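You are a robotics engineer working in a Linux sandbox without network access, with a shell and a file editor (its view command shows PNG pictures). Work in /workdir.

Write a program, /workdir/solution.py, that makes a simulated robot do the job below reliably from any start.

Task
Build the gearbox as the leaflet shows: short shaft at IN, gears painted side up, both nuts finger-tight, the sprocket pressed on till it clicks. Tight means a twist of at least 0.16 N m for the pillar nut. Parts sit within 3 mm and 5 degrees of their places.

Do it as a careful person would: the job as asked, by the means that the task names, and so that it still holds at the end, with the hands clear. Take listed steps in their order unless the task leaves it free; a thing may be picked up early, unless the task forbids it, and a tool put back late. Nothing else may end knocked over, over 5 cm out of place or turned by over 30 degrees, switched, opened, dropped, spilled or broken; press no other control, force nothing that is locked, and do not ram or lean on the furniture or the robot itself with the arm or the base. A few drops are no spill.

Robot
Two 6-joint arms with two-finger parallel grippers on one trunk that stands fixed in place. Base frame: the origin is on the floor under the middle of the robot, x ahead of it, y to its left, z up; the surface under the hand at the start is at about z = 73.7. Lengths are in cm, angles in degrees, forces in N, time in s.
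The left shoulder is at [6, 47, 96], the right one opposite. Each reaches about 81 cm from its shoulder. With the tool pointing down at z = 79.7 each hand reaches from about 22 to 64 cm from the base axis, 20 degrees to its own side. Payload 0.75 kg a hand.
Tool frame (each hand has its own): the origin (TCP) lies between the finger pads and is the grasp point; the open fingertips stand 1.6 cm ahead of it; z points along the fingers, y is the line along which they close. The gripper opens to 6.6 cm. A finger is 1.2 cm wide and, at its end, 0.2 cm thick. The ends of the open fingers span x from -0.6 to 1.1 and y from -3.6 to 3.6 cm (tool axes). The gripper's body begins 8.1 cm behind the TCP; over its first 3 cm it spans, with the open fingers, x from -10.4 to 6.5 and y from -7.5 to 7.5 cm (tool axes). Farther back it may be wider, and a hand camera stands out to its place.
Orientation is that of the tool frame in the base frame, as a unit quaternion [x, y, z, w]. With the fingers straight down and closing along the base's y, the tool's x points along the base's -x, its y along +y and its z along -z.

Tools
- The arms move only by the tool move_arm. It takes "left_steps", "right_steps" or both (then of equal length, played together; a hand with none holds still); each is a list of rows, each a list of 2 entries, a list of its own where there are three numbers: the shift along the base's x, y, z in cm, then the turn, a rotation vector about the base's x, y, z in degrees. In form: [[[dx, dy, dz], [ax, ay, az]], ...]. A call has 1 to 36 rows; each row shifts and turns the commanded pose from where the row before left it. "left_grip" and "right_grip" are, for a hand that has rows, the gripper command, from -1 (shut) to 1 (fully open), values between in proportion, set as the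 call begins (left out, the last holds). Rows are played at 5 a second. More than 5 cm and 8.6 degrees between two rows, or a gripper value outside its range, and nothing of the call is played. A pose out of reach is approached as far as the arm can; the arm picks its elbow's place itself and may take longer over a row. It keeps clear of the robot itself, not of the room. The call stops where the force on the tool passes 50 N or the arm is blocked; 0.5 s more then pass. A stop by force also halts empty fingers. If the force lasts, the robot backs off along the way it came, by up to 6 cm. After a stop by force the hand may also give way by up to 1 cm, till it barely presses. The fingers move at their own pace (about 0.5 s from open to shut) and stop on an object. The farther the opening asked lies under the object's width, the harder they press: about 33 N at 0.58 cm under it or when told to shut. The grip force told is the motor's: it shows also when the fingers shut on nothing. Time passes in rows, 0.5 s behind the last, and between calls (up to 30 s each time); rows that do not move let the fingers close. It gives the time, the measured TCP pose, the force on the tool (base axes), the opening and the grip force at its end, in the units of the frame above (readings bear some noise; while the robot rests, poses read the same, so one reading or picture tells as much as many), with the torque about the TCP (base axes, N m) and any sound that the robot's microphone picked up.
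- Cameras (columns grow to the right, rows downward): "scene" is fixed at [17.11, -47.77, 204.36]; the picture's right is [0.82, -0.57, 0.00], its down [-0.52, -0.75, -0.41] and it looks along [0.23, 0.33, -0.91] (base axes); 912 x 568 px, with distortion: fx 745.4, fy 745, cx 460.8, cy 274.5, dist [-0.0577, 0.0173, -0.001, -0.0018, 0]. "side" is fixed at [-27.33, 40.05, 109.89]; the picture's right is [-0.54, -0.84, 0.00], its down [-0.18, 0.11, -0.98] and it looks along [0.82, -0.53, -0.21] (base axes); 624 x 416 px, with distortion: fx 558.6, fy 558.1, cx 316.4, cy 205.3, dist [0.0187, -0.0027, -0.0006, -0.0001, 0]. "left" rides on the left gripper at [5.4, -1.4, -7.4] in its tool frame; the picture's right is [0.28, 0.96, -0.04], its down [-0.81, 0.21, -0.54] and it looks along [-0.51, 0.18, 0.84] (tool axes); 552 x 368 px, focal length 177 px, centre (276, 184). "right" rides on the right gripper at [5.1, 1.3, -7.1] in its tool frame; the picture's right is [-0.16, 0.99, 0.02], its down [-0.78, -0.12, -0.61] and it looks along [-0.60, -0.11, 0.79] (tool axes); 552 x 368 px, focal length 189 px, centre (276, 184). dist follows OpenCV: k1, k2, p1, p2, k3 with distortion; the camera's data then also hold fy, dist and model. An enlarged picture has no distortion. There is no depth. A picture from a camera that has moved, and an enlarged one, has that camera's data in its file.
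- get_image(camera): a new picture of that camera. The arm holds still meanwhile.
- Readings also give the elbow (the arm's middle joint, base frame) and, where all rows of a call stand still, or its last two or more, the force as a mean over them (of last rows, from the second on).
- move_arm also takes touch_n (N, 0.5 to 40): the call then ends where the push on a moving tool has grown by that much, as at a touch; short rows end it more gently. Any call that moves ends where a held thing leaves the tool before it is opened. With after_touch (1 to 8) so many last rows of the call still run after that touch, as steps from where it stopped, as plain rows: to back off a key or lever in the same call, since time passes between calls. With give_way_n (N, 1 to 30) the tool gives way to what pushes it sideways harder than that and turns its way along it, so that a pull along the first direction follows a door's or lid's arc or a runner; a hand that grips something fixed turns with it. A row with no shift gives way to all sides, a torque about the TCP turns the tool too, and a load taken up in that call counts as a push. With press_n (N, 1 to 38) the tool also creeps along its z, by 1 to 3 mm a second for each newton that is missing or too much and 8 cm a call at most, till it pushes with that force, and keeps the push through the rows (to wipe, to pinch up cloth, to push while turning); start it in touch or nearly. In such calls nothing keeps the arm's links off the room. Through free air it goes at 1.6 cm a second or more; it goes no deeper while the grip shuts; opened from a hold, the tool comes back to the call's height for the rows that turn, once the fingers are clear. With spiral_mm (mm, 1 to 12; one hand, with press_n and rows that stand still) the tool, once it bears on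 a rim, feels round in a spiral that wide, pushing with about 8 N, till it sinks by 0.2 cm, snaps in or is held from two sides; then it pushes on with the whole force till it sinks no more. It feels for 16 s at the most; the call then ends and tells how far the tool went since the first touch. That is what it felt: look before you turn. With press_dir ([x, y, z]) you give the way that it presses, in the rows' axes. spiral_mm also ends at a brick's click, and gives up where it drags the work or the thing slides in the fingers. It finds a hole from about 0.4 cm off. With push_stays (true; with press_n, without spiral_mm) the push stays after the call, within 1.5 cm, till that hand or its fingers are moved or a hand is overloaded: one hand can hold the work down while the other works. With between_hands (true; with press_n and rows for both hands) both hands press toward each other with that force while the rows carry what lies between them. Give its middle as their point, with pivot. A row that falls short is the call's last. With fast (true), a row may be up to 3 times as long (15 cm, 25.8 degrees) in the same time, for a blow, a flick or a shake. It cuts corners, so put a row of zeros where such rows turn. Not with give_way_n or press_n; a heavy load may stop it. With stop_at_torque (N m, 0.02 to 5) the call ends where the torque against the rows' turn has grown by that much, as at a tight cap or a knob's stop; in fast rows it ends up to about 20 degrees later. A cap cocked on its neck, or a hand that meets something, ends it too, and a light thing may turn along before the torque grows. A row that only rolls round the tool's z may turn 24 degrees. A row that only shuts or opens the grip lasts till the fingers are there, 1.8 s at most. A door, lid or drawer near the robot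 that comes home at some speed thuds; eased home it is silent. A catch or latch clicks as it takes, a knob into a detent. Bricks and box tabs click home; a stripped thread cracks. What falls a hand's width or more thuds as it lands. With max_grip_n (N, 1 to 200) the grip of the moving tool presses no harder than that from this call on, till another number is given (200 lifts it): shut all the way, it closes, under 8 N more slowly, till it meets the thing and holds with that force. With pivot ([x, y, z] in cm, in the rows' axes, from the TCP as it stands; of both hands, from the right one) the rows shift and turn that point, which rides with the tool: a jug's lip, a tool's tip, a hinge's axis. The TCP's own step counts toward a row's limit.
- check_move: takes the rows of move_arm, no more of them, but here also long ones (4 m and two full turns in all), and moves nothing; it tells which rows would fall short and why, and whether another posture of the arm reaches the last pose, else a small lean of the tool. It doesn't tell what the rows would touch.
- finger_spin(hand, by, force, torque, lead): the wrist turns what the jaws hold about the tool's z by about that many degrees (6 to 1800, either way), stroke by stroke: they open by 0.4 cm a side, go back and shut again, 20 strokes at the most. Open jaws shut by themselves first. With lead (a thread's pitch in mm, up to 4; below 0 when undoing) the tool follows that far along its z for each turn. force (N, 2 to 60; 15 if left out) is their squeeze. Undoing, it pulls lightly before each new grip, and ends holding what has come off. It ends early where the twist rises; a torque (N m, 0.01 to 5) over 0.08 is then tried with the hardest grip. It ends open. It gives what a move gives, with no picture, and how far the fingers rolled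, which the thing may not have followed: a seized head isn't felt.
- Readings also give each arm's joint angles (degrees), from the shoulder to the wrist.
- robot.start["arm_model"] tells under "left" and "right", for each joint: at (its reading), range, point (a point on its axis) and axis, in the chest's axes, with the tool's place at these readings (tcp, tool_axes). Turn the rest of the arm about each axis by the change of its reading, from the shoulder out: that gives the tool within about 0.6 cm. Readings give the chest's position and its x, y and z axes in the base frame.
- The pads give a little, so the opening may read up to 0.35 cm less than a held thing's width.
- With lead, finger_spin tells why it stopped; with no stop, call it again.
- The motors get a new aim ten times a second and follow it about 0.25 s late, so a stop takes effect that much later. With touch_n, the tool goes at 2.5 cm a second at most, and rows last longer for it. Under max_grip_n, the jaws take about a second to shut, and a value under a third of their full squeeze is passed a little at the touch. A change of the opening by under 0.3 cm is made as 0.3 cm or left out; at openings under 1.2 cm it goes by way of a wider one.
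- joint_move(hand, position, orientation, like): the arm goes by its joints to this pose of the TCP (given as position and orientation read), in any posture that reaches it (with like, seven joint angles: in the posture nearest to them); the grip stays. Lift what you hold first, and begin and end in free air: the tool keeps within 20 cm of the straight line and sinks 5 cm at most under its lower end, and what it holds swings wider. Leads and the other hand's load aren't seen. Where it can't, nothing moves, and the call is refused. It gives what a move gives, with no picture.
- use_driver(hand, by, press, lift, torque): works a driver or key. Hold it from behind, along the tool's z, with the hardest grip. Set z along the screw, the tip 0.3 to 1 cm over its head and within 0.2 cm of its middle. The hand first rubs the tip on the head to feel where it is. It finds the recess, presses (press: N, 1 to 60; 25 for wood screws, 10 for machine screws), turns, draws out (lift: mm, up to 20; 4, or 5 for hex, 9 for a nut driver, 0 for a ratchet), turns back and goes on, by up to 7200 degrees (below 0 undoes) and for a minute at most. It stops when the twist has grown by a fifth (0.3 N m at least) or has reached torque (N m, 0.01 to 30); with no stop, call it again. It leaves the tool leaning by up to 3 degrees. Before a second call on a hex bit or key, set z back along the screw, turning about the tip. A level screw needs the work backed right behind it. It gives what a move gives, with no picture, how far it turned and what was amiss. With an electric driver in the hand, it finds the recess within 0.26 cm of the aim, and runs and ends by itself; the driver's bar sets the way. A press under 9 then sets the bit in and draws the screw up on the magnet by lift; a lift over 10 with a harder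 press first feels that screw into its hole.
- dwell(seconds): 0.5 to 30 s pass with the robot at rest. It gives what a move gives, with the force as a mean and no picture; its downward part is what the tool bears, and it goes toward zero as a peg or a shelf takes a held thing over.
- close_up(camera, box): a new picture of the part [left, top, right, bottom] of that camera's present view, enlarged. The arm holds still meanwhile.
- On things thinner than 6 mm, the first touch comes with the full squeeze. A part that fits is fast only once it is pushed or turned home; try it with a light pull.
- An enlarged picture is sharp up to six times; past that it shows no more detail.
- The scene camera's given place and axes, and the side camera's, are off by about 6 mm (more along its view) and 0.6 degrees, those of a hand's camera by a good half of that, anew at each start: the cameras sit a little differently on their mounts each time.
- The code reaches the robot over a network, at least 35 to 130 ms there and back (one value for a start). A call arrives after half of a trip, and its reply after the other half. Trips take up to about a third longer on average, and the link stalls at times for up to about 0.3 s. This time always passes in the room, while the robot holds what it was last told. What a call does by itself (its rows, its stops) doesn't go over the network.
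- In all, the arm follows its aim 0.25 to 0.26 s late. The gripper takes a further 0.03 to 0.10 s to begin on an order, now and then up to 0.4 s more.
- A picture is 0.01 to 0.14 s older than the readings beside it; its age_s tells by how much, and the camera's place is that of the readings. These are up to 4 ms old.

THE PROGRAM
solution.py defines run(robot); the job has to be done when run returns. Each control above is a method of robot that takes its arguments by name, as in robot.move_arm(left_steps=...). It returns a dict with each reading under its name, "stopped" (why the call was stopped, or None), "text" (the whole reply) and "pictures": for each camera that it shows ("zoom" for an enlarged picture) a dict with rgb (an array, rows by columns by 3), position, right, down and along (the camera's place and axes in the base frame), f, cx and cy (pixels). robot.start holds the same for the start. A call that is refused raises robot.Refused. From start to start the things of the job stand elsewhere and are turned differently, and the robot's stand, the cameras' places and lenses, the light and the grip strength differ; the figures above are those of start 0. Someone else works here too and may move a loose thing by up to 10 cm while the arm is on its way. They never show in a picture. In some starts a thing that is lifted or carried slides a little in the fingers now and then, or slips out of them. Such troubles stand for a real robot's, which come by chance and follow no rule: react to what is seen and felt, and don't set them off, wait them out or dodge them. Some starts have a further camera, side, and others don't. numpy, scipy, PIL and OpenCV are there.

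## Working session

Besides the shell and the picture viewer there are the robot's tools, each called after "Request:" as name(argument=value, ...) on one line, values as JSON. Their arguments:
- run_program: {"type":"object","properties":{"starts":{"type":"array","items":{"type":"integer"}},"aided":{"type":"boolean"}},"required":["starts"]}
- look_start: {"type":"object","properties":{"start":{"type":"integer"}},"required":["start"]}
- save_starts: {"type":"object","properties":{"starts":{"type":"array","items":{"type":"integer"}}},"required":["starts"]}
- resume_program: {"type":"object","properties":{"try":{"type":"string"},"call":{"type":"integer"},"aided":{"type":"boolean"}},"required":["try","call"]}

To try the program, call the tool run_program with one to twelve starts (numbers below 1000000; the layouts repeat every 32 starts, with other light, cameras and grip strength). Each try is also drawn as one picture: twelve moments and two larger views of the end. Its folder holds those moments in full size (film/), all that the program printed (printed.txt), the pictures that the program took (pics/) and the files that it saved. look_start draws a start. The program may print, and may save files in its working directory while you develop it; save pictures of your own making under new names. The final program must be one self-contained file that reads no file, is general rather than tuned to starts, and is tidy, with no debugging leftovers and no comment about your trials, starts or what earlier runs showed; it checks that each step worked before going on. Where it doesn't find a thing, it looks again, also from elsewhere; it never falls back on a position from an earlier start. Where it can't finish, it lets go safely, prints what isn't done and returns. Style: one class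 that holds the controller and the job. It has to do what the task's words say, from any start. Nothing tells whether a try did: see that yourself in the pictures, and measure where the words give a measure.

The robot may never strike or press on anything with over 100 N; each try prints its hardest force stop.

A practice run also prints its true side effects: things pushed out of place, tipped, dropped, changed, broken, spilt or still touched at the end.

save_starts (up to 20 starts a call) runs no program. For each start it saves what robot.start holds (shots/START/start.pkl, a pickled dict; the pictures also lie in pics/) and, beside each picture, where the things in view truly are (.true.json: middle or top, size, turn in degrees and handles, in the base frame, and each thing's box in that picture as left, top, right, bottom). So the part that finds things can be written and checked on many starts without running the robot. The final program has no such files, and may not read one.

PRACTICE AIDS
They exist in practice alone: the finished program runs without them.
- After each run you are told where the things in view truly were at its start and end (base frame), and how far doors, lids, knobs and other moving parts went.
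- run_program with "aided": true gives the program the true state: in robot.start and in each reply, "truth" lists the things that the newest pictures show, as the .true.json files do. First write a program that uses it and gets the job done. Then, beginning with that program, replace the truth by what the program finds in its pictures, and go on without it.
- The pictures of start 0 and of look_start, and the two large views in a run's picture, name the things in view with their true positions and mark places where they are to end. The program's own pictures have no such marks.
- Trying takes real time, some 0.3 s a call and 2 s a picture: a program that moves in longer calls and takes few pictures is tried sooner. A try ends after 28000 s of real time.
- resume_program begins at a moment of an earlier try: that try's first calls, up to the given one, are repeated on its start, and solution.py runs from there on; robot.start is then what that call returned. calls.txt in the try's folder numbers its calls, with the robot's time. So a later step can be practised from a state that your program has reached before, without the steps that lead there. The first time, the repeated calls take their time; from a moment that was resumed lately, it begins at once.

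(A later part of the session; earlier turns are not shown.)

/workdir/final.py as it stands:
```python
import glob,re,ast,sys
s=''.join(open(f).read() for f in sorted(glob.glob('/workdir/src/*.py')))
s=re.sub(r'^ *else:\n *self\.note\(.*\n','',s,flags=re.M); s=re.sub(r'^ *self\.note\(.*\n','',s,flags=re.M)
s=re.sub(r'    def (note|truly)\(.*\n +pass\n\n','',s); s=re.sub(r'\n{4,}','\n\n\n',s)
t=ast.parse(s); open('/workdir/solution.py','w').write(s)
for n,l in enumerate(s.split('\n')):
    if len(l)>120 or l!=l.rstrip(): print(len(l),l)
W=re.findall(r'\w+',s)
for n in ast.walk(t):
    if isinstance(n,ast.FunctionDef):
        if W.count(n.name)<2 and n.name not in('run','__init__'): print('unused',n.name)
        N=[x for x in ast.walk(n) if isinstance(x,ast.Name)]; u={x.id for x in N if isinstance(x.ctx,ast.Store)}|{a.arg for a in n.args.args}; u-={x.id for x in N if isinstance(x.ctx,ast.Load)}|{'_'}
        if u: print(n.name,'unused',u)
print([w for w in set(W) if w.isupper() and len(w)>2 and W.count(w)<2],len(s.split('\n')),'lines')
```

```bash
cd /workdir && grep -v " housing \| learn \|travel" runs/048_start48/out.txt | awk '$1>110 && $1<560' | grep -v " found \| hold \|lined\|at grasp" | cut -c1-150 | head -100; grep "strokes\|TWIST" runs/048_*/out.txt | cut -c6-90
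```

```text
115 p66 seen short shaft 0.97 100 [ 0.02 -0.   -0.04] TRUE [0.4 0.1 0.3] y-62 t0
115 p66 MARK p1 t=228
115 p66 ===== long shaft left 40 3.4
118 p68 spot long shaft 0 0.89 0.98 107 [57.11 16.31 73.37] [-0.07  0.    0.  ]
118 p68 refine 0.25 40 [0.   0.   8.35] 1.20
121 p70 spot long shaft 0 0.87 0.81 101 [57.16 16.32 73.5 ] [0.04 0.01 0.13]
124 p70 gripped 1.08 1.18
136 p76 entered [ 0.07 -0.05 -0.91] TRUE [0.4 0.1 0.3] y-76 t1
137 p76 down [0.06 0.01 0.04]
142 p78 seen long shaft 0.92 104 [-0.03 -0.04 -0.07] TRUE [0.5 0.  0.3] y-75 t0
148 p80 spot large yellow gear 0 0.97 1.00 108 [60.86 -3.65 72.99] [-0.07  0.03 -0.06]
148 p80 rake large yellow gear right 35 long shaft [ 0.34 -0.94 -0.  ] 9.50 17.43 [60.86 -3.65 72.99]
151 p82 spot long shaft 0 0.81 0.80 101 [52.13 -7.54 74.  ] [-0.02 -0.01 -0.07]
151 p82 refine 0.42 35 [0.   0.   8.35] 1.20
154 p84 spot long shaft 0 0.76 0.74 98 [52.06 -7.62 74.01] [-0.06 -0.08  0.01]
159 p84 gripped 1.07 1.18
168 p88 raking [-0.02  0.16  0.01] 2.06
170 p88 raked [ 0.29 -0.25  0.37]
174 p90 spot large yellow gear 0 0.94 0.93 108 [61.14 -4.01 73.05] [-0.57  1.99  0.05]
174 p90 spot large yellow gear -118 0.32 0.67 144 [61.12 -4.07 72.96] [-0.59  1.92 -0.04]
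174 p90 spot large yellow gear 90 0.36 0.31 89 [60.88 -4.42 72.99] [-0.83  1.57 -0.  ]
180 p92 raking [ 0.02 -0.11  0.01] 1.97
182 p92 raked [-0.   -0.03 -0.03]
186 p94 spot large yellow gear 0 0.95 0.95 108 [61.93 -5.54 73.03] [-0.06  0.82 -0.01]
186 p94 spot large yellow gear -118 0.30 0.69 144 [61.91 -5.6  72.95] [-0.08  0.76 -0.1 ]
186 p94 spot large yellow gear 90 0.37 0.20 80 [61.73 -5.82 73.05] [-0.26  0.54 -0.  ]
191 p96 raking [-0.09 -0.13 -0.67] 1.48
193 p96 raked [0.23 0.28 1.97]
197 p98 spot large yellow gear 0 0.95 0.95 108 [63.74 -7.12 73.04] [0.96 0.77 0.01]
197 p98 spot large yellow gear -118 0.31 0.69 144 [63.72 -7.17 72.95] [ 0.94  0.72 -0.08]
197 p98 spot large yellow gear 90 0.36 0.26 81 [63.67 -7.6  73.03] [ 0.89  0.29 -0.  ]
202 p100 raking [-0.03  0.05 -0.09] 1.99
212 p104 entered [-0.    0.05 -1.13] TRUE [0.5 0.1 0.2] y-84 t1
213 p104 down [-0.02  0.06 -0.01]
218 p106 seen long shaft 0.81 98 [-0.07  0.   -0.05] TRUE [0.5 0.1 0.3] y-84 t0
218 p106 SETBACK a move is out of reach
218 p106 MARK safe218 t=459
255 p131 spot large yellow gear 0 0.97 1.00 108 [63.72 -7.17 73.02] [-0.02  0.02 -0.11]
255 p131 rake large yellow gear right 35 long shaft [ 0.57 -0.82 -0.  ] 3.50 16.32 [63.72 -7.17 73.02]
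258 p133 spot long shaft 0 0.79 0.79 98 [52.13 -7.56 74.03] [ 0.01 -0.02 -0.08]
258 p133 refine 0.41 35 [0.   0.   8.35] 1.20
261 p135 spot long shaft 0 0.78 0.74 99 [52.06 -7.56 74.07] [-0.07  0.    0.04]
265 p135 gripped 1.04 1.18
274 p139 raking [-0.01  0.01 -0.08] 1.03
276 p139 raked [0.16 0.08 0.97]
280 p141 spot large yellow gear 0 0.96 0.98 108 [66.46 -8.32 73.02] [1.3  0.9  0.01]
280 p141 spot large yellow gear -118 0.32 0.69 144 [66.43 -8.38 72.96] [ 1.27  0.84 -0.05]
280 p141 spot large yellow gear 90 0.38 0.25 83 [66.33 -8.8  73.02] [1.18 0.41 0.  ]
286 p143 raking [-0.18  0.07  0.17] 2.95
288 p143 raked [-0.19 -0.21 -0.  ]
292 p145 spot large yellow gear 0 0.96 0.97 108 [66.84 -8.54 73.04] [-0.19  0.59  0.02]
292 p145 spot large yellow gear -118 0.32 0.67 144 [66.81 -8.59 72.97] [-0.21  0.54 -0.06]
292 p145 spot large yellow gear 90 0.37 0.22 85 [66.51 -8.89 73.02] [-0.51  0.24 -0.  ]
299 p147 raking [0.21 0.03 0.05] 3.92
300 p147 raked [0.44 0.23 2.94]
304 p149 spot large yellow gear 0 0.96 0.95 108 [66.91 -8.65 73.05] [-0.27  0.37  0.01]
304 p149 spot large yellow gear -118 0.33 0.69 144 [66.88 -8.7  72.97] [-0.29  0.32 -0.07]
304 p149 spot large yellow gear 90 0.39 0.27 83 [66.76 -9.15 73.04] [-0.42 -0.12 -0.  ]
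314 p153 entered [ 0.07  0.05 -0.74] TRUE [0.4 0.1 0.2] y-77 t1
316 p153 push 2 [ 0.04  0.01 -0.  ] [9.5, 5.8, -0.8] 1.07 TRUE [0.5 0.1 0.2] y-76 t1
317 p153 down [ 0.02  0.   -0.01]
322 p155 seen long shaft 0.85 102 [ 0.02  0.01 -0.06] TRUE [0.5 0.1 0.3] y-76 t0
325 p157 spot large yellow gear 0 0.97 1.00 108 [66.81 -8.67 73.02] [-0.1  -0.02 -0.03]
325 p157 rake large yellow gear right 46 long shaft [ 0.09 -1.   -0.  ] 5.00 19.76 [66.81 -8.67 73.02]
328 p159 spot long shaft 0 0.85 0.81 111 [52.11 -7.58 74.07] [-0.01 -0.03 -0.07]
328 p159 refine 0.58 46 [0.   0.   8.35] 1.20
331 p161 spot long shaft 0 0.79 0.79 113 [52.12 -7.56 74.06] [ 0.01  0.02 -0.  ]
334 p161 gripped 1.08 1.18
343 p165 raking [ 0.01  0.13 -0.04] 1.92
345 p165 raked [0.12 0.04 0.15]
349 p167 spot large yellow gear 0 0.95 0.94 108 [66.64 -9.04 73.02] [-0.38  2.12  0.  ]
349 p167 spot large yellow gear -118 0.34 0.67 144 [66.62 -9.1  72.96] [-0.4   2.06 -0.06]
349 p167 spot large yellow gear 90 0.37 0.23 80 [66.64 -9.58 73.02] [-0.38  1.58 -0.  ]
354 p169 raking [0.55 0.42 3.08] 1.55
356 p169 raked [0.55 0.23 2.99]
360 p171 spot large yellow gear 0 0.95 0.96 108 [67.12 -9.38 73.02] [ 0.26  2.15 -0.  ]
360 p171 spot large yellow gear -118 0.35 0.68 144 [67.1  -9.44 72.95] [ 0.24  2.08 -0.07]
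360 p171 spot large yellow gear 90 0.38 0.22 81 [66.98 -9.85 73.02] [0.12 1.68 0.  ]
365 p173 raking [-0.01 -0.01 -0.24] 1.67
367 p173 raked [0.38 0.38 3.24]
371 p175 spot large yellow gear 0 0.95 0.96 108 [67.54 -9.76 73.05] [0.21 2.11 0.03]
371 p175 spot large yellow gear -118 0.33 0.69 144 [67.52 -9.82 72.98] [ 0.18  2.04 -0.04]
371 p175 spot large yellow gear 90 0.39 0.18 78 [ 67.27 -10.19  73.02] [-0.07  1.68  0.  ]
377 p177 raking [-0.14  0.15 -0.19] 1.81
379 p177 raked [0.22 0.13 2.31]
383 p179 spot large yellow gear 0 0.97 1.00 108 [ 68.32 -11.64  73.05] [ 0.56  0.61 -0.  ]
383 p179 spot large yellow gear -118 0.34 0.68 144 [ 68.29 -11.7   73.  ] [ 0.52  0.55 -0.05]
383 p179 spot large yellow gear 90 0.38 0.19 85 [ 68.08 -12.12  73.05] [ 0.32  0.13 -0.  ]
392 p181 raking [0.04 0.03 0.76] 1.43
401 p185 entered [-0.03  0.   -0.84] TRUE [0.5 0.1 0.2] y-73 t0
402 p185 down [-0.07 -0.   -0.  ]
407 p187 seen long shaft 0.86 101 [-0.02  0.02 -0.04] TRUE [0.5 0.1 0.2] y-73 t0
407 p187 SETBACK a move is out of reach
407 p187 MARK safe407 t=912
444 p212 spot large yellow gear 0 0.97 1.00 108 [ 68.24 -11.7   73.03] [-0.04  0.   -0.13]
444 p212 rake large yellow gear right 46 long shaft [ 0.09 -1.    0.  ] 5.00 18.69 [ 68.24 -11.7   73.03]
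447 p214 spot long shaft 0 0.83 0.82 112 [52.11 -7.56 74.03] [ 0.   -0.   -0.11]
447 p214 refine 0.58 46 [0.   0.   8.35] 1.20
450 p216 spot long shaft 0 0.77 0.77 114 [52.08 -7.59 74.06] [-0.03 -0.02  0.03]
452 p216 gripped 1.08 1.19
048_start47/out.txt:512 p204 strokes right -19 120.00 0.68
048_start47/out.txt:613 p206 TWIST 0.24
048_start47/out.txt:648 p220 strokes right 0 300 0.70
048_start47/out.txt:705 p222 TWIST 0.24
048_start48/out.txt:946 p428 strokes left -26 60.00 0.74
048_start48/out.txt:1121 p430 TWIST 0.24
048_start48/out.txt:1173 p450 strokes right 0 300 0.67
048_start48/out.txt:1231 p452 TWIST 0.25
048_start49/out.txt:590 p239 strokes left 0 300 0.71
048_start49/out.txt:648 p241 TWIST 0.25
048_start49/out.txt:680 p255 strokes left -19 60.00 0.66
048_start49/out.txt:855 p257 TWIST 0.25
048_start50/out.txt:573 p254 strokes left -12 60.00 0.68
048_start50/out.txt:778 p256 TWIST 0.23
048_start50/out.txt:819 p272 strokes right -12 120.00 0.66
048_start50/out.txt:915 p274 TWIST 0.23
048_start51/out.txt:492 p210 strokes left -12 60.00 0.67
048_start51/out.txt:712 p212 TWIST 0.24
048_start51/out.txt:762 p232 strokes right 0 300 0.68
048_start51/out.txt:817 p234 TWIST 0.24
048_start52/out.txt:514 p231 strokes left 0 300 0.72
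048_start52/out.txt:581 p233 TWIST 0.23
048_start52/out.txt:619 p247 strokes left -19 60.00 0.61
048_start52/out.txt:821 p249 TWIST 0.23
048_start53/out.txt:592 p251 strokes left 0 300 0.75
048_start53/out.txt:655 p253 TWIST 0.24
048_start53/out.txt:661 p257 strokes left 0 300 0.22
048_start53/out.txt:673 p259 TWIST 0.24
048_start53/out.txt:728 p279 strokes right -26 60.00 0.74
048_start53/out.txt:937 p281 TWIST 0.24
048_start54/out.txt:572 p220 strokes left -12 60.00 0.84
048_start54/out.txt:807 p222 TWIST 0.25
048_start54/out.txt:871 p242 strokes right -12 60.00 0.82
048_start54/out.txt:1117 p244 TWIST 0.25
048_start55/out.txt:481 p223 strokes left -12 120.00 0.82
048_start55/out.txt:606 p225 TWIST 0.24
048_start55/out.txt:643 p239 strokes right 0 300 0.82
048_start55/out.txt:718 p241 TWIST 0.24
048_start56/out.txt:469 p203 strokes left 0 300 0.70
048_start56/out.txt:528 p205 TWIST 0.23
048_start56/out.txt:564 p219 strokes left -12 120.00 0.73
048_start56/out.txt:671 p221 TWIST 0.23
048_start57/out.txt:591 p279 strokes left 0 300 0.79
048_start57/out.txt:661 p281 TWIST 0.25
048_start57/out.txt:700 p295 strokes right -19 60.00 0.75
048_start57/out.txt:915 p297 TWIST 0.25
048_start59/out.txt:437 p190 strokes left 0 300 0.77
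048_start59/out.txt:492 p192 TWIST 0.24
048_start59/out.txt:529 p206 strokes left -12 120.00 0.72
048_start59/out.txt:640 p208 TWIST 0.24
```

```bash
cd /workdir && sed -n 75,400p src/40_motion*
```

```text
            reply = self.call("joint_move", hand=arm.hand, position=aim[:3, 3].tolist(),
                              orientation=Rotation.from_matrix(aim[:3, :3]).as_quat().tolist(),
                              like=list(self.state[arm.hand + "_joint angles"]))
        except self.robot.Refused:
            self.note("anchor refused")
            return
        if not reply["stopped"]:
            arm.command, arm.bias, arm.adrift = aim, np.zeros(6), False

    def reading(self, arm):
        axes = Rotation.from_quat(self.state[arm.hand + "_orientation"]).as_matrix()
        return pose(self.state[arm.hand + "_position"], axes)

    def opening(self, arm):
        return self.state[arm.hand + "_opening"]

    def motors(self, arm):
        solved = self.solve(arm, self.reading(arm))
        return np.delete(self.state[arm.hand + "_joint angles"], 2) if solved is None else solved

    def angles(self, arm):
        """The true joint angles: those of the motors, with the measured errors added."""
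        motors = self.motors(arm)
        return motors + arm.errors[:6] + arm.errors[6:] * self.loads(arm, motors)

    def tool(self, arm):
        return self.forward(arm, self.angles(arm))

    @staticmethod
    def links(arm, angles):
        """Frames of the shoulder, elbow, wrist and tool."""
        shoulder = pose(arm.shoulder) @ about_z(-arm.side * angles[0])
        elbow = shoulder @ about_y(angles[1] + arm.crank) @ pose(UP * arm.upper)
        wrist = elbow @ about_y(angles[2] - arm.crank) @ pose(UP * arm.fore) @ about_z(-arm.side * angles[3])
        tool = wrist @ about_y(angles[4]) @ pose(UP * arm.wrist) @ about_z(-arm.side * angles[5])
        return shoulder, elbow, wrist, tool

    def forward(self, arm, angles):
        return self.links(arm, angles)[3]

    @staticmethod
    def solve(arm, tool):
        """Joint angles that put the tool at a pose, or None beyond reach."""
        wrist = tool[:3, 3] - arm.wrist * tool[:3, 2] - arm.shoulder
        span = length(wrist)
        if not 8 < span < arm.upper + arm.fore:
            return None
        bend = np.arccos((span ** 2 - arm.upper ** 2 - arm.fore ** 2) / (2 * arm.upper * arm.fore))
        rise = np.arccos((span ** 2 + arm.upper ** 2 - arm.fore ** 2) / (2 * arm.upper * span))
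        upper, bend = np.degrees([np.arccos(wrist[2] / span) - rise, bend])
        rest = (about_z(heading(wrist)) @ about_y(upper + bend)).T @ tool
        return np.array([-arm.side * heading(wrist), upper - arm.crank, bend + arm.crank,
                         -arm.side * heading(rest[:2, 2]), np.degrees(np.arccos(np.clip(rest[2, 2], -1, 1))),
                         -arm.side * heading([-rest[2, 0], rest[2, 1]])])

    def loads(self, arm, angles):
        """The share of its greatest load that the arm's weight puts on each joint."""
        shoulder, elbow, wrist, tool = self.links(arm, angles)
        upper, fore, hand = (np.cross(UP, b[:3, 3] - a[:3, 3])
                             for a, b in ((shoulder, elbow), (elbow, wrist), (wrist, tool)))
        return np.array([0, (upper + 0.7 * fore + 0.22 * hand) @ shoulder[:3, 1] / 50,
                         (fore + 0.32 * hand) @ shoulder[:3, 1] / 32,
                         -arm.side * hand @ wrist[:3, 2] / 20, hand @ wrist[:3, 1] / 20, 0])

    def give(self, arm, angles):
        """How far each joint sags under the arm's weight, and the half width of its friction band."""
        loads = self.loads(arm, angles)
        band = np.array([0.27, 0.2 + 0.67 * abs(loads[1]), 0.35, 0.17, 0.12, 0.25])
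        return loads * [0, 1.43, 0.7, 0.4, 0.24, 0], band

    def strain(self, arm, angles, push):
        """How far the joints must be aimed past their places to push down with so many newtons."""
        shoulder, elbow, wrist, tool = self.links(arm, angles)
        axes = np.array([-arm.side * UP, shoulder[:3, 1], elbow[:3, 1],
                         -arm.side * wrist[:3, 2], wrist[:3, 1], -arm.side * tool[:3, 2]])
        levers = carry(tool, NIP) - [frame[:3, 3] for frame in (shoulder, shoulder, elbow, wrist, wrist, tool)]
        return -push * np.cross(axes, levers)[:, 2] / 100 / STIFFNESS

    def aim_for(self, arm, angles):
        """The pose to command for some joint angles: past them by as much as sag, friction and effort hold back."""
        sag, band = self.give(arm, angles)
        motors = angles - arm.errors[:6] - arm.errors[6:] * self.loads(arm, angles)
        return self.forward(arm, motors - sag - arm.bias + band * arm.slack + self.strain(arm, angles, arm.push))

    def play(self, arm, path, grip=None, free=True, push=0.0, **options):
        """Moves the joints along a path while the downward push grows or fades; tells whether the twist stopped it."""
        previous, rows = self.angles(arm), []
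        for angles, arm.push in zip(path, np.linspace(arm.push, push, len(path) + 1)[1:]):
            arm.slack = np.clip(0.5 * arm.slack + (angles - previous) / 0.08, -1, 1)
            aim = self.aim_for(arm, angles)
            shift, swing = aim[:3, 3] - arm.command[:3, 3], turn_of(aim @ inverse(arm.command))
            pieces = int(max(length(shift) / 4.8, length(swing) / 8.4)) + 1
            rows += [[(shift / pieces).tolist(), (swing / pieces).tolist()]] * pieces
            previous, arm.command = angles, aim
        for first in range(0, len(rows), 36):
            if self.send(arm, rows[first:first + 36], grip, **options):
                return True
        if length(turn_of(self.tool(arm) @ inverse(self.forward(arm, previous)))) > 15:
            self.lose_track()
            raise Setback("the arm doesn't follow")
        if free and not push and not arm.adrift:
            miss, band = self.angles(arm) - previous, self.give(arm, previous)[1]
            beyond = miss - band * arm.slack - np.clip(miss - band * arm.slack, -band, band)
            arm.bias = np.clip(arm.bias + 0.5 * np.where(np.abs(arm.slack) > 0.9, miss, beyond), -1.6, 1.6)
        return False

    def send(self, arm, rows, grip, **options):
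        if grip is not None:
            options[arm.hand + "_grip"] = float(np.clip(grip / 3.3 - 1, -1, 1))
        stop = self.call("move_arm", **{arm.hand + "_steps": rows}, **options)["stopped"]
        if stop:
            self.lose_track()
            if "torque grew" not in stop:
                raise Setback(stop)
        return bool(stop)

    def lose_track(self):
        for arm in self.arms:
            arm.slack, arm.push, arm.adrift = np.zeros(6), 0.0, True
            arm.command = self.aim_for(arm, self.angles(arm))

    @staticmethod
    def sweep(start, end):
        count = int(np.abs(end - start) @ [1.6, 1.4, 1.0, 0.7, 0.7, 0.7] / 7) + 2
        return [start + share * (end - start) for share in np.linspace(0, 1, count + 1)[1:]]

    def joints_for(self, arm, tool):
        """Joint angles for a pose, which is leaned about the fingertips if it lies just beyond reach."""
        wrist = tool[:3, 3] - arm.wrist * tool[:3, 2] - arm.shoulder
        axis = np.cross(tool[:3, 2], wrist / length(wrist))
        lean = np.degrees(axis * max(length(wrist) + 0.3 - arm.upper - arm.fore, 0) / (arm.wrist * axis @ axis))
        angles = self.solve(arm, tool @ pose(NIP, turn(lean @ tool[:3, :3])) @ pose(-NIP))
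        if angles is None or length(lean) > 5:
            raise Setback("a move is out of reach")
        return angles

    def straight(self, arm, start, end, step=1.0):
        count = int(max(length(end[:3, 3] - start[:3, 3]) / step, length(turn_of(end @ inverse(start))) / 5)) + 1
        return [self.joints_for(arm, between(start, end, share)) for share in np.linspace(0, 1, count + 1)[1:]]

    def slide_to(self, arm, target, step=1.0, **options):
        """Moves the tool along a straight line."""
        return self.play(arm, self.straight(arm, self.tool(arm), target, step), **options)

    def miss(self, arm, target, point=NIP):
        return carry(self.tool(arm), point) - carry(target, point)

    def settle_at(self, arm, target, beside=0.1, above=0.1, point=NIP, tries=5):
        """Corrects the tool's pose in free air until a point that rides with it is where it should be."""
        for _ in range(tries):
            miss = self.miss(arm, target, point)
            if length(miss[:2]) < beside and abs(miss[2]) < above:
                return
            self.slide_to(arm, target)

    def set_grip(self, arm, width):
        self.send(arm, [[[0, 0, 0], [0, 0, 0]]] * 2, width)
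```

```bash
cd /workdir && python3 final.py && cp solution.py tmp/final_v3.py && rm -rf tmp/src_v10 && cp -r src tmp/src_v10 && grep -n "note(\|truly\|import \|open(\|print(" solution.py; cat src/99_tail*
```

```text
['COLOR_RGB2HSV', 'INTER_LINEAR', 'BORDER_REPLICATE'] 1869 lines
8:import re
9:from contextlib import suppress
10:from types import SimpleNamespace as Record
12:import cv2
13:import numpy as np
14:from scipy import ndimage
15:from scipy.spatial.transform import Rotation
809:        """Finds where the camera truly sits on the hand, from the outline of the open fingers."""
1860:            print(f"Stopped, as {setback}. Not done: {', '.join(part.name for part in todo)}.")
1864:            print(f"The hand could not be drawn clear, as {setback}.")


def run(robot):
    GearboxBuilder(robot).build()
```

Request:
run_program(starts=[100,101,102,103,104,105,106,107,108,109,110,111])

```text
start 100: the program ran to its end; ended at 1243 s after 726 calls; force stops 0; side effects: none; picture: runs/049_start100/film.png
truly, at the start (base frame, cm): short shaft middle [56.0, 12.3, 79.0], turned -95.0 degrees; long shaft middle [56.4, 17.7, 79.8], turned -95.0 degrees; small red gear middle [47.8, -29.3, 75.2], turned -111.0 degrees; large red gear middle [36.3, -6.8, 75.2], turned 52.0 degrees; large yellow gear middle [36.8, 17.1, 75.2], turned -125.0 degrees; small yellow gear middle [33.3, -20.4, 75.2], turned -98.0 degrees; small blue gear middle [55.5, -14.5, 75.2], turned -46.0 degrees; large blue gear middle [39.2, 10.3, 75.2], turned -116.0 degrees; ball bearing middle [30.4, 20.1, 75.2], turned 138.0 degrees; ball bearing middle [43.9, 15.8, 75.2], turned -108.0 degrees; bearing plate middle [32.1, 5.4, 75.1], turned -96.0 degrees;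 pillar nut middle [43.5, -15.6, 75.2], turned 91.0 degrees; pillar nut middle [49.1, 9.8, 75.2], turned -152.0 degrees; chain sprocket middle [56.4, -5.9, 75.3], turned -169.0 degrees; tappet bucket middle [41.6, -34.3, 75.9], turned -39.0 degrees; oil pipe middle [29.6, -41.1, 77.9], turned -95.0 degrees
truly, at the end (base frame, cm): short shaft middle [47.9, -0.9, 79.6], turned -95.0 degrees; long shaft middle [47.6, -4.9, 80.4], turned -95.0 degrees; small red gear middle [47.9, -0.9, 78.6], turned -171.0 degrees; large red gear middle [47.6, -4.9, 78.6], turned 7.0 degrees; large yellow gear middle [47.9, -0.9, 80.0], turned -100.0 degrees; small yellow gear middle [47.6, -4.9, 80.0], turned -153.0 degrees; small blue gear middle [47.9, -0.8, 81.3], turned -48.0 degrees; large blue gear middle [47.6, -4.9, 81.3], turned -82.0 degrees; ball bearing middle [47.9, -0.9, 82.7], turned -153.0 degrees; ball bearing middle [47.6, -4.9, 82.7], turned -79.0 degrees; bearing plate middle [47.8, -2.9, 83.2], turned -95.0 degrees; pillar nut middle [47.2, -10.0, 84.4], turned 49.0 degrees; pillar nut middle [48.3, 4.2, 84.4], turned -157.0 degrees; chain sprocket middle [47.6, -4.9, 84.6], turned -148.0 degrees; oil pipe middle [29.6, -41.1, 77.9], turned -95.0 degrees; tappet bucket middle [37.5, -45.2, 75.9], turned -121.0 degrees

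start 101: the program ran to its end; ended at 1179 s after 711 calls; force stops 0; side effects: none; picture: runs/049_start101/film.png
truly, at the start (base frame, cm): short shaft middle [50.8, 14.5, 78.5], turned -90.0 degrees; long shaft middle [50.8, 20.1, 79.3], turned -90.0 degrees; small red gear middle [43.9, -16.8, 74.6], turned -157.0 degrees; large red gear middle [32.3, -20.0, 74.6], turned 18.0 degrees; large yellow gear middle [38.9, 13.3, 74.6], turned 30.0 degrees; small yellow gear middle [45.9, 12.8, 74.6], turned -86.0 degrees; small blue gear middle [42.8, 21.5, 74.6], turned -72.0 degrees; large blue gear middle [24.8, -21.2, 74.6], turned -69.0 degrees; ball bearing middle [39.4, -26.7, 74.6], turned -25.0 degrees; ball bearing middle [52.3, -8.7, 74.6], turned 3.0 degrees; bearing plate middle [28.7, 1.7, 74.5], turned 81.0 degrees; pillar nut middle [38.9, 19.6, 74.6], turned 46.0 degrees; pillar nut middle [31.3, 15.4, 74.6], turned 60.0 degrees; chain sprocket middle [33.3, -11.6, 74.7], turned 173.0 degrees; tappet bucket middle [36.5, -35.0, 75.2], turned -49.0 degrees; tappet bucket middle [44.2, -34.1, 75.2], turned -88.0 degrees
truly, at the end (base frame, cm): short shaft middle [43.8, 0.9, 79.1], turned -91.0 degrees; long shaft middle [43.8, -3.3, 79.9], turned -81.0 degrees; small red gear middle [43.8, 0.9, 78.1], turned 177.0 degrees; large red gear middle [43.9, -3.3, 78.1], turned -31.0 degrees; large yellow gear middle [43.8, 0.9, 79.5], turned 34.0 degrees; small yellow gear middle [43.8, -3.3, 79.5], turned -116.0 degrees; small blue gear middle [43.8, 0.9, 80.9], turned -63.0 degrees; large blue gear middle [43.8, -3.3, 80.9], turned -143.0 degrees; ball bearing middle [43.8, 0.9, 82.3], turned -126.0 degrees; ball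 bearing middle [43.8, -3.3, 82.3], turned 9.0 degrees; bearing plate middle [43.8, -1.2, 82.8], turned 90.0 degrees; pillar nut middle [43.8, -8.6, 84.1], turned -25.0 degrees; pillar nut middle [43.8, 6.2, 84.1], turned 11.0 degrees; chain sprocket middle [43.8, -3.2, 84.3], turned 141.0 degrees; oil pipe middle [28.9, -40.8, 77.2], turned -90.0 degrees; tappet bucket middle [33.2, -45.3, 75.2], turned -42.0 degrees

start 102: the program ran to its end; ended at 1415 s after 785 calls; force stops 0; side effects: none; picture: runs/049_start102/film.png
truly, at the start (base frame, cm): short shaft middle [52.3, 19.3, 79.3], turned -78.0 degrees; long shaft middle [51.3, 24.5, 80.1], turned -78.0 degrees; small red gear middle [38.7, 20.1, 75.6], turned 117.0 degrees; large red gear middle [55.4, -26.6, 75.6], turned -92.0 degrees; large yellow gear middle [61.6, -20.7, 75.6], turned 66.0 degrees; small yellow gear middle [33.6, 9.6, 75.6], turned 21.0 degrees; small blue gear middle [54.5, 13.1, 75.6], turned -99.0 degrees; large blue gear middle [53.0, -17.3, 75.6], turned -162.0 degrees; ball bearing middle [33.9, 26.8, 75.5], turned 108.0 degrees; ball bearing middle [43.2, -21.9, 75.5], turned 58.0 degrees; bearing plate middle [33.9, 1.9, 75.5], turned -10.0 degrees; pillar nut middle [40.3, -11.2, 75.6], turned -74.0 degrees; pillar nut middle [27.9, 19.9, 75.6], turned 153.0 degrees; chain sprocket middle [56.8, -10.6, 75.6], turned 87.0 degrees; oil pipe middle [42.0, -39.4, 78.2], turned -78.0 degrees; tappet bucket middle [47.0, -33.8, 76.3], turned -116.0 degrees
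truly, at the end (base frame, cm): short shaft middle [48.3, 4.3, 79.9], turned -78.0 degrees; long shaft middle [49.1, 0.4, 80.7], turned -68.0 degrees; small red gear middle [48.3, 4.4, 78.9], turned 162.0 degrees; large red gear middle [49.1, 0.4, 78.9], turned 28.0 degrees; large yellow gear middle [48.3, 4.3, 80.3], turned 156.0 degrees; small yellow gear middle [49.1, 0.5, 80.3], turned 71.0 degrees; small blue gear middle [48.3, 4.4, 81.6], turned -133.0 degrees; large blue gear middle [49.1, 0.4, 81.6], turned 168.0 degrees; ball bearing middle [48.3, 4.3, 82.9], turned 170.0 degrees; ball bearing middle [49.1, 0.4, 82.9], turned -10.0 degrees; bearing plate middle [48.7, 2.4, 83.4], turned -78.0 degrees; pillar nut middle [50.1, -4.5, 84.7], turned -19.0 degrees; pillar nut middle [47.3, 9.3, 84.7], turned -40.0 degrees; chain sprocket middle [49.1, 0.4, 84.9], turned 97.0 degrees; oil pipe middle [42.0, -39.4, 78.2], turned -78.0 degrees; camshaft middle [44.9, -58.3, 78.4], turned -78.0 degrees

start 103: the program ran to its end; ended at 1542 s after 802 calls; force stops 0; side effects: none; picture: runs/049_start103/film.png
truly, at the start (base frame, cm): short shaft middle [54.0, 19.5, 79.2], turned -89.0 degrees; long shaft middle [53.8, 25.0, 80.0], turned -89.0 degrees; small red gear middle [31.5, 27.1, 75.3], turned 23.0 degrees; large red gear middle [38.1, 22.8, 75.3], turned 37.0 degrees; large yellow gear middle [45.9, 23.6, 75.3], turned -111.0 degrees; small yellow gear middle [37.4, -12.9, 75.3], turned -32.0 degrees; small blue gear middle [30.3, 15.5, 75.3], turned -133.0 degrees; large blue gear middle [39.0, -6.9, 75.3], turned -96.0 degrees; ball bearing middle [55.4, -4.0, 75.2], turned -17.0 degrees; ball bearing middle [46.7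, -19.4, 75.2], turned 119.0 degrees; bearing plate middle [32.9, 6.0, 75.2], turned -144.0 degrees; pillar nut middle [59.2, 27.4, 75.3], turned 131.0 degrees; pillar nut middle [30.7, -23.0, 75.3], turned -99.0 degrees; chain sprocket middle [49.9, -12.5, 75.3], turned 84.0 degrees; oil pipe middle [33.4, -36.3, 77.9], turned -89.0 degrees; tappet bucket middle [37.8, -33.1, 75.9], turned -56.0 degrees
truly, at the end (base frame, cm): short shaft middle [47.3, 5.7, 79.8], turned -88.0 degrees; long shaft middle [47.4, 1.5, 80.6], turned -95.0 degrees; small red gear middle [47.3, 5.7, 78.7], turned 68.0 degrees; large red gear middle [47.4, 1.5, 78.7], turned 107.0 degrees; large yellow gear middle [47.3, 5.7, 80.1], turned -106.0 degrees; small yellow gear middle [47.4, 1.5, 80.1], turned -52.0 degrees; small blue gear middle [47.4, 5.7, 81.5], turned -77.0 degrees; large blue gear middle [47.4, 1.5, 81.5], turned -10.0 degrees; ball bearing middle [47.4, 1.5, 82.9], turned -100.0 degrees; ball bearing middle [47.3, 5.7, 82.9], turned -151.0 degrees; bearing plate middle [47.4, 3.6, 83.5], turned -88.0 degrees; pillar nut middle [47.2, 11.0, 84.8], turned -99.0 degrees; pillar nut middle [47.6, -3.8, 84.8], turned -19.0 degrees; chain sprocket middle [47.4, 1.5, 85.0], turned 31.0 degrees; oil pipe middle [33.4, -36.3, 77.9], turned -89.0 degrees; camshaft middle [32.9, -55.5, 78.0], turned -89.0 degrees

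start 104: the program ran to its end; ended at 1731 s after 1004 calls; force stops 0; side effects: none; picture: runs/049_start104/film.png
truly, at the start (base frame, cm): short shaft middle [61.9, 11.2, 78.3], turned -101.0 degrees; long shaft middle [60.9, 5.9, 79.1], turned -101.0 degrees; small red gear middle [48.1, 15.0, 74.6], turned 153.0 degrees; large red gear middle [41.4, -15.6, 74.6], turned -138.0 degrees; large yellow gear middle [34.3, -33.0, 74.6], turned -97.0 degrees; small yellow gear middle [43.3, -24.9, 74.6], turned -107.0 degrees; small blue gear middle [45.5, 10.1, 74.6], turned 174.0 degrees; large blue gear middle [47.1, -36.0, 74.6], turned -60.0 degrees; ball bearing middle [50.6, -46.4, 74.5], turned 145.0 degrees; ball bearing middle [55.2, 13.7, 74.5], turned -110.0 degrees; bearing plate middle [36.5, 7.4, 74.5], turned -114.0 degrees; pillar nut middle [51.6, 4.3, 74.6], turned -60.0 degrees; pillar nut middle [40.1, 21.4, 74.6], turned -88.0 degrees; chain sprocket middle [38.4, -22.0, 74.6], turned -80.0 degrees; gearbox leaflet middle [66.8, -22.7, 87.3], turned -104.0 degrees; oil pipe middle [28.8, -44.3, 77.4], turned -101.0 degrees
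truly, at the end (base frame, cm): short shaft middle [51.4, -6.3, 78.9], turned -81.0 degrees; long shaft middle [50.6, -10.2, 79.7], turned -100.0 degrees; small red gear middle [51.4, -6.3, 77.9], turned 139.0 degrees; large red gear middle [50.6, -10.2, 77.9], turned -24.0 degrees; large yellow gear middle [51.4, -6.3, 79.3], turned -172.0 degrees; small yellow gear middle [50.6, -10.2, 79.3], turned -132.0 degrees; small blue gear middle [51.4, -6.3, 80.6], turned -171.0 degrees; large blue gear middle [50.6, -10.3, 80.6], turned 99.0 degrees; ball bearing middle [51.4, -6.3, 81.9], turned -126.0 degrees; ball bearing middle [50.6, -10.2, 81.9], turned -174.0 degrees; bearing plate middle [51.0, -8.2, 82.4], turned -101.0 degrees; pillar nut middle [49.7, -15.2, 83.7], turned -155.0 degrees; pillar nut middle [52.3, -1.3, 83.7], turned -77.0 degrees; chain sprocket middle [50.6, -10.2, 83.9], turned -124.0 degrees; oil pipe middle [28.8, -44.3, 77.4], turned -101.0 degrees; tappet bucket middle [34.2, -44.7, 75.3], turned -101.0 degrees

start 105: the program ran to its end; ended at 1486 s after 854 calls; force stops 0; side effects: none; picture: runs/049_start105/film.png
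truly, at the start (base frame, cm): short shaft middle [57.3, 17.7, 78.5], turned -97.0 degrees; long shaft middle [56.7, 12.5, 79.3], turned -97.0 degrees; small red gear middle [34.1, 20.9, 74.8], turned 55.0 degrees; large red gear middle [35.5, -18.7, 74.8], turned -30.0 degrees; large yellow gear middle [42.0, -29.1, 74.8], turned -121.0 degrees; small yellow gear middle [36.8, -7.0, 74.8], turned 102.0 degrees; small blue gear middle [40.4, 9.0, 74.8], turned 91.0 degrees; large blue gear middle [48.8, 11.5, 74.8], turned 99.0 degrees; ball bearing middle [58.4, -26.4, 74.8], turned -95.0 degrees; ball bearing middle [41.3, 3.8, 74.8], turned 79.0 degrees; bearing plate middle [57.7, -6.8, 74.8], turned 79.0 degrees; pillar nut middle [49.6, -15.4, 74.8], turned -49.0 degrees; pillar nut middle [29.7, 15.8, 74.8], turned 68.0 degrees; chain sprocket middle [45.0, -17.5, 74.9], turned 128.0 degrees; oil pipe middle [28.2, -39.9, 77.8], turned -97.0 degrees; tappet bucket middle [37.1, -40.3, 75.6], turned -117.0 degrees
truly, at the end (base frame, cm): short shaft middle [48.1, -0.4, 79.1], turned -123.0 degrees; long shaft middle [47.6, -4.4, 79.9], turned -106.0 degrees; small red gear middle [48.1, -0.4, 78.1], turned 109.0 degrees; large red gear middle [47.6, -4.4, 78.1], turned -81.0 degrees; large yellow gear middle [48.1, -0.4, 79.5], turned 169.0 degrees; small yellow gear middle [47.6, -4.4, 79.5], turned 91.0 degrees; small blue gear middle [48.1, -0.4, 80.8], turned 106.0 degrees; large blue gear middle [47.6, -4.4, 80.8], turned 105.0 degrees; ball bearing middle [48.1, -0.4, 82.1], turned -106.0 degrees; ball bearing middle [47.6, -4.3, 82.1], turned 159.0 degrees; bearing plate middle [47.9, -2.3, 82.6], turned 83.0 degrees; pillar nut middle [47.0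, -9.3, 83.8], turned -163.0 degrees; pillar nut middle [48.7, 4.5, 83.8], turned 1.0 degrees; chain sprocket middle [47.6, -4.4, 84.0], turned 105.0 degrees; oil pipe middle [28.2, -39.9, 77.8], turned -97.0 degrees; tappet bucket middle [32.7, -45.6, 75.6], turned -110.0 degrees

start 106: the program ran to its end; ended at 1136 s after 663 calls; force stops 0; side effects: none; picture: runs/049_start106/film.png
truly, at the start (base frame, cm): short shaft middle [54.5, 22.9, 78.9], turned -89.0 degrees; long shaft middle [54.7, 17.3, 79.7], turned -89.0 degrees; small red gear middle [37.8, 4.1, 75.0], turned 8.0 degrees; large red gear middle [47.0, -23.3, 75.0], turned -142.0 degrees; large yellow gear middle [47.4, -13.2, 75.0], turned -22.0 degrees; small yellow gear middle [56.4, 11.3, 75.0], turned -5.0 degrees; small blue gear middle [43.3, 24.4, 75.0], turned 42.0 degrees; large blue gear middle [39.4, -10.0, 75.0], turned -132.0 degrees; ball bearing middle [56.9, -9.5, 75.0], turned -3.0 degrees; ball bearing middle [42.6, 17.9, 75.0], turned 72.0 degrees; bearing plate middle [31.1, 5.3, 74.9], turned -105.0 degrees; pillar nut middle [37.0, 24.6, 75.0], turned 59.0 degrees; pillar nut middle [58.4, -20.1, 75.0], turned -178.0 degrees; chain sprocket middle [29.6, -32.1, 75.1], turned -38.0 degrees; oil pipe middle [34.1, -38.5, 77.4], turned -89.0 degrees; tappet bucket middle [40.7, -35.7, 75.6], turned -37.0 degrees
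truly, at the end (base frame, cm): short shaft middle [48.0, 3.5, 79.5], turned -100.0 degrees; long shaft middle [48.1, -0.7, 80.3], turned -92.0 degrees; small red gear middle [48.0, 3.5, 78.5], turned 7.0 degrees; large red gear middle [48.1, -0.7, 78.5], turned -177.0 degrees; large yellow gear middle [48.0, 3.5, 79.9], turned -42.0 degrees; small yellow gear middle [48.1, -0.7, 79.9], turned -36.0 degrees; small blue gear middle [48.0, 3.6, 81.3], turned 71.0 degrees; large blue gear middle [48.1, -0.7, 81.3], turned 177.0 degrees; ball bearing middle [48.1, -0.7, 82.7], turned 17.0 degrees; ball bearing middle [48.0, 3.5, 82.7], turned 102.0 degrees; bearing plate middle [48.0, 1.5, 83.2], turned -89.0 degrees; pillar nut middle [47.9, 8.8, 84.5], turned -89.0 degrees; pillar nut middle [48.3, -6.0, 84.5], turned 7.0 degrees; chain sprocket middle [48.1, -0.7, 84.7], turned 163.0 degrees; oil pipe middle [34.1, -38.5, 77.4], turned -89.0 degrees; tappet bucket middle [41.7, -44.1, 75.6], turned -129.0 degrees

start 107: the program ran to its end; ended at 1362 s after 737 calls; force stops 0; side effects: none; picture: runs/049_start107/film.png
truly, at the start (base frame, cm): short shaft middle [46.1, 30.2, 78.8], turned -77.0 degrees; long shaft middle [47.3, 25.1, 79.5], turned -77.0 degrees; small red gear middle [32.4, 15.1, 75.1], turned -53.0 degrees; large red gear middle [34.5, -11.9, 75.1], turned 66.0 degrees; large yellow gear middle [35.4, 26.2, 75.1], turned -168.0 degrees; small yellow gear middle [42.2, 21.6, 75.1], turned 134.0 degrees; small blue gear middle [49.6, -5.5, 75.1], turned -129.0 degrees; large blue gear middle [27.9, -6.2, 75.1], turned 34.0 degrees; ball bearing middle [25.5, 27.2, 75.0], turned 171.0 degrees; ball bearing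 middle [50.0, -19.5, 75.0], turned -105.0 degrees; bearing plate middle [27.0, 10.6, 75.0], turned -67.0 degrees; pillar nut middle [42.9, -10.2, 75.1], turned -121.0 degrees; pillar nut middle [35.4, 7.0, 75.1], turned 44.0 degrees; chain sprocket middle [52.8, -10.7, 75.1], turned -7.0 degrees; oil pipe middle [38.1, -33.8, 77.5], turned -77.0 degrees; tappet bucket middle [40.6, -27.6, 75.9], turned -39.0 degrees
truly, at the end (base frame, cm): short shaft middle [43.5, 10.0, 79.3], turned -117.0 degrees; long shaft middle [44.4, 6.2, 80.1], turned -87.0 degrees; small red gear middle [43.5, 10.0, 78.4], turned -173.0 degrees; large red gear middle [44.4, 6.2, 78.4], turned 51.0 degrees; large yellow gear middle [43.5, 10.0, 79.7], turned -118.0 degrees; small yellow gear middle [44.4, 6.2, 79.7], turned -166.0 degrees; small blue gear middle [43.5, 10.0, 81.0], turned -125.0 degrees; large blue gear middle [44.4, 6.2, 81.0], turned 54.0 degrees; ball bearing middle [43.5, 10.0, 82.4], turned -99.0 degrees; ball bearing middle [44.4, 6.1, 82.3], turned 5.0 degrees; bearing plate middle [44.0, 8.0, 82.8], turned 103.0 degrees; pillar nut middle [45.5, 1.3, 84.0], turned 18.0 degrees; pillar nut middle [42.4, 14.9, 84.0], turned 54.0 degrees; chain sprocket middle [44.4, 6.2, 84.2], turned 0.0 degrees; camshaft middle [41.4, -52.6, 77.7], turned -77.0 degrees; oil pipe middle [38.1, -33.8, 77.5], turned -77.0 degrees

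start 108: the program ran to its end; ended at 1476 s after 770 calls; force stops 0; side effects: none; picture: runs/049_start108/film.png
truly, at the start (base frame, cm): short shaft middle [47.4, 36.5, 78.2], turned -83.0 degrees; long shaft middle [48.1, 31.3, 78.9], turned -83.0 degrees; small red gear middle [26.2, 4.1, 74.5], turned -88.0 degrees; large red gear middle [33.5, 4.0, 74.5], turned -53.0 degrees; large yellow gear middle [36.0, -16.1, 74.5], turned -147.0 degrees; small yellow gear middle [29.4, -4.5, 74.5], turned -20.0 degrees; small blue gear middle [34.9, 12.1, 74.5], turned -102.0 degrees; large blue gear middle [31.9, 24.3, 74.5], turned 161.0 degrees; ball bearing middle [48.8, 23.9, 74.4], turned 34.0 degrees; ball bearing middle [53.7, -12.7, 74.4], turned -159.0 degrees; bearing plate middle [25.4, 25.3, 74.4], turned -91.0 degrees; pillar nut middle [50.3, -7.3, 74.5], turned -88.0 degrees; pillar nut middle [52.6, 7.7, 74.5], turned 65.0 degrees; chain sprocket middle [35.2, 36.5, 74.5], turned -129.0 degrees; oil pipe middle [33.5, -26.5, 77.1], turned -83.0 degrees; gearbox leaflet middle [66.6, 23.3, 86.8], turned -84.0 degrees
truly, at the end (base frame, cm): short shaft middle [42.9, 16.6, 78.7], turned -139.0 degrees; long shaft middle [43.4, 12.7, 79.5], turned -82.0 degrees; small red gear middle [42.9, 16.7, 77.8], turned 16.0 degrees; large red gear middle [43.4, 12.7, 77.8], turned -52.0 degrees; large yellow gear middle [43.0, 16.7, 79.1], turned -164.0 degrees; small yellow gear middle [43.4, 12.7, 79.1], turned 1.0 degrees; small blue gear middle [42.9, 16.7, 80.4], turned 122.0 degrees; large blue gear middle [43.4, 12.8, 80.4], turned -169.0 degrees; ball bearing middle [42.9, 16.6, 81.7], turned 54.0 degrees; ball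 bearing middle [43.4, 12.7, 81.7], turned -39.0 degrees; bearing plate middle [43.2, 14.7, 82.2], turned 97.0 degrees; pillar nut middle [44.1, 7.8, 83.4], turned -114.0 degrees; pillar nut middle [42.3, 21.6, 83.4], turned -67.0 degrees; chain sprocket middle [43.4, 12.7, 83.6], turned -90.0 degrees; camshaft middle [34.9, -45.5, 77.1], turned -83.0 degrees; oil pipe middle [33.5, -26.5, 77.1], turned -83.0 degrees

start 109: the program ran to its end; ended at 1336 s after 789 calls; force stops 0; side effects: none; picture: runs/049_start109/film.png
truly, at the start (base frame, cm): short shaft middle [55.7, 8.2, 78.1], turned -96.0 degrees; long shaft middle [55.2, 2.7, 78.9], turned -96.0 degrees; small red gear middle [55.6, -40.2, 74.2], turned -18.0 degrees; large red gear middle [29.3, -26.7, 74.2], turned 147.0 degrees; large yellow gear middle [35.7, -18.7, 74.2], turned 34.0 degrees; small yellow gear middle [45.2, 13.3, 74.2], turned 139.0 degrees; small blue gear middle [58.9, -18.0, 74.2], turned 60.0 degrees; large blue gear middle [42.2, -26.8, 74.2], turned 60.0 degrees; ball bearing middle [47.6, -32.7, 74.2], turned -43.0 degrees; ball bearing middle [36.6, 16.1, 74.2], turned 61.0 degrees; bearing plate middle [29.5, -3.7, 74.1], turned -104.0 degrees; pillar nut middle [43.9, 4.9, 74.2], turned -144.0 degrees; pillar nut middle [33.4, 12.0, 74.2], turned 56.0 degrees; chain sprocket middle [55.2, -10.1, 74.3], turned -104.0 degrees; orange plug lead middle [53.3, 41.2, 73.9]
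truly, at the end (base frame, cm): short shaft middle [46.8, -10.2, 78.7], turned -71.0 degrees; long shaft middle [46.4, -14.4, 79.5], turned -71.0 degrees; small red gear middle [46.8, -10.2, 77.7], turned -34.0 degrees; large red gear middle [46.4, -14.4, 77.7], turned 74.0 degrees; large yellow gear middle [46.8, -10.2, 79.1], turned 37.0 degrees; small yellow gear middle [46.4, -14.4, 79.1], turned 128.0 degrees; small blue gear middle [46.9, -10.2, 80.5], turned 95.0 degrees; large blue gear middle [46.4, -14.4, 80.5], turned 36.0 degrees; ball bearing middle [46.8, -10.2, 81.9], turned -63.0 degrees; ball bearing middle [46.4, -14.4, 81.9], turned 77.0 degrees; bearing plate middle [46.6, -12.2, 82.4], turned -96.0 degrees; pillar nut middle [45.9, -19.6, 83.7], turned -74.0 degrees; pillar nut middle [47.4, -5.0, 83.7], turned 73.0 degrees; chain sprocket middle [46.4, -14.4, 83.9], turned -110.0 degrees; oil pipe middle [27.8, -50.2, 77.1], turned -96.0 degrees; tappet bucket middle [40.2, -43.1, 74.8], turned -136.0 degrees

start 110: the program ran to its end; ended at 1940 s after 1142 calls; force stops 0; side effects: none; picture: runs/049_start110/film.png
truly, at the start (base frame, cm): short shaft middle [63.6, 21.9, 78.7], turned -102.0 degrees; long shaft middle [62.4, 16.5, 79.5], turned -102.0 degrees; small red gear middle [52.6, 16.8, 74.9], turned -54.0 degrees; large red gear middle [44.7, -13.8, 74.9], turned 50.0 degrees; large yellow gear middle [49.7, -23.6, 74.9], turned -132.0 degrees; small yellow gear middle [59.1, -7.6, 74.9], turned -23.0 degrees; small blue gear middle [49.8, 25.0, 74.9], turned -107.0 degrees; large blue gear middle [30.6, -10.8, 74.9], turned 123.0 degrees; ball bearing middle [55.8, -30.1, 74.9], turned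 -77.0 degrees; ball bearing middle [42.3, -1.7, 74.9], turned -22.0 degrees; bearing plate middle [34.6, 6.3, 74.8], turned -108.0 degrees; pillar nut middle [36.3, 27.0, 74.9], turned 52.0 degrees; pillar nut middle [59.3, 4.6, 74.9], turned 33.0 degrees; chain sprocket middle [44.8, 10.1, 75.0], turned -118.0 degrees; oil pipe middle [29.2, -32.9, 77.7], turned -102.0 degrees; tappet bucket middle [38.3, -30.1, 75.6], turned -76.0 degrees
truly, at the end (base frame, cm): short shaft middle [52.7, 4.6, 79.3], turned -131.0 degrees; long shaft middle [51.8, 0.6, 80.1], turned -107.0 degrees; small red gear middle [52.6, 4.6, 78.3], turned -63.0 degrees; large red gear middle [51.8, 0.6, 78.3], turned 141.0 degrees; large yellow gear middle [52.6, 4.6, 79.7], turned -37.0 degrees; small yellow gear middle [51.8, 0.6, 79.7], turned -3.0 degrees; small blue gear middle [52.7, 4.6, 81.0], turned -102.0 degrees; large blue gear middle [51.8, 0.6, 81.0], turned 63.0 degrees; ball bearing middle [51.8, 0.6, 82.4], turned 48.0 degrees; ball bearing middle [52.7, 4.6, 82.4], turned -23.0 degrees; bearing plate middle [52.3, 2.6, 82.9], turned -102.0 degrees; pillar nut middle [53.8, 9.6, 84.2], turned 11.0 degrees; pillar nut middle [50.7, -4.4, 84.2], turned 18.0 degrees; chain sprocket middle [51.8, 0.6, 84.4], turned -93.0 degrees; oil pipe middle [29.2, -32.9, 77.7], turned -102.0 degrees; camshaft middle [24.2, -51.3, 77.6], turned -102.0 degrees

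start 111: the program ran to its end; ended at 1376 s after 787 calls; force stops 0; side effects: none; picture: runs/049_start111/film.png
truly, at the start (base frame, cm): short shaft middle [53.6, 4.8, 77.9], turned -89.0 degrees; long shaft middle [53.5, 10.3, 78.7], turned -89.0 degrees; small red gear middle [37.6, -13.6, 74.0], turned 18.0 degrees; large red gear middle [40.9, -38.2, 74.0], turned -65.0 degrees; large yellow gear middle [56.5, -3.6, 74.0], turned 2.0 degrees; small yellow gear middle [36.6, -30.8, 74.0], turned -45.0 degrees; small blue gear middle [32.0, -21.5, 74.0], turned 60.0 degrees; large blue gear middle [42.7, 2.6, 74.0], turned -92.0 degrees; ball bearing middle [31.9, 10.7, 74.0], turned 147.0 degrees; ball bearing middle [57.5, -31.3, 74.0], turned -16.0 degrees; bearing plate middle [28.4, -9.1, 73.9], turned 109.0 degrees; pillar nut middle [56.1, -20.7, 74.0], turned -22.0 degrees; pillar nut middle [42.2, 9.5, 74.0], turned -157.0 degrees; chain sprocket middle [44.1, -29.0, 74.1], turned 80.0 degrees; oil pipe middle [33.1, -51.1, 76.8], turned -89.0 degrees; tappet bucket middle [45.3, -46.4, 74.7], turned -84.0 degrees
truly, at the end (base frame, cm): short shaft middle [47.0, -9.1, 78.5], turned -51.0 degrees; long shaft middle [47.1, -13.2, 79.2], turned -74.0 degrees; small red gear middle [47.0, -9.1, 77.5], turned 17.0 degrees; large red gear middle [47.0, -13.2, 77.5], turned -96.0 degrees; large yellow gear middle [47.0, -9.1, 78.8], turned 54.0 degrees; small yellow gear middle [47.1, -13.2, 78.8], turned -90.0 degrees; small blue gear middle [47.0, -9.1, 80.2], turned 15.0 degrees; large blue gear middle [47.0, -13.2, 80.2], turned -139.0 degrees; ball bearing middle [47.1, -13.2, 81.6], turned 127.0 degrees;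 ball bearing middle [47.0, -9.1, 81.5], turned 19.0 degrees; bearing plate middle [47.0, -11.1, 82.1], turned 91.0 degrees; pillar nut middle [46.9, -3.9, 83.4], turned 162.0 degrees; pillar nut middle [47.2, -18.4, 83.4], turned 31.0 degrees; chain sprocket middle [47.1, -13.2, 83.6], turned 38.0 degrees; oil pipe middle [33.1, -51.1, 76.8], turned -89.0 degrees; tappet bucket middle [45.3, -46.4, 74.7], turned -84.0 degrees
```

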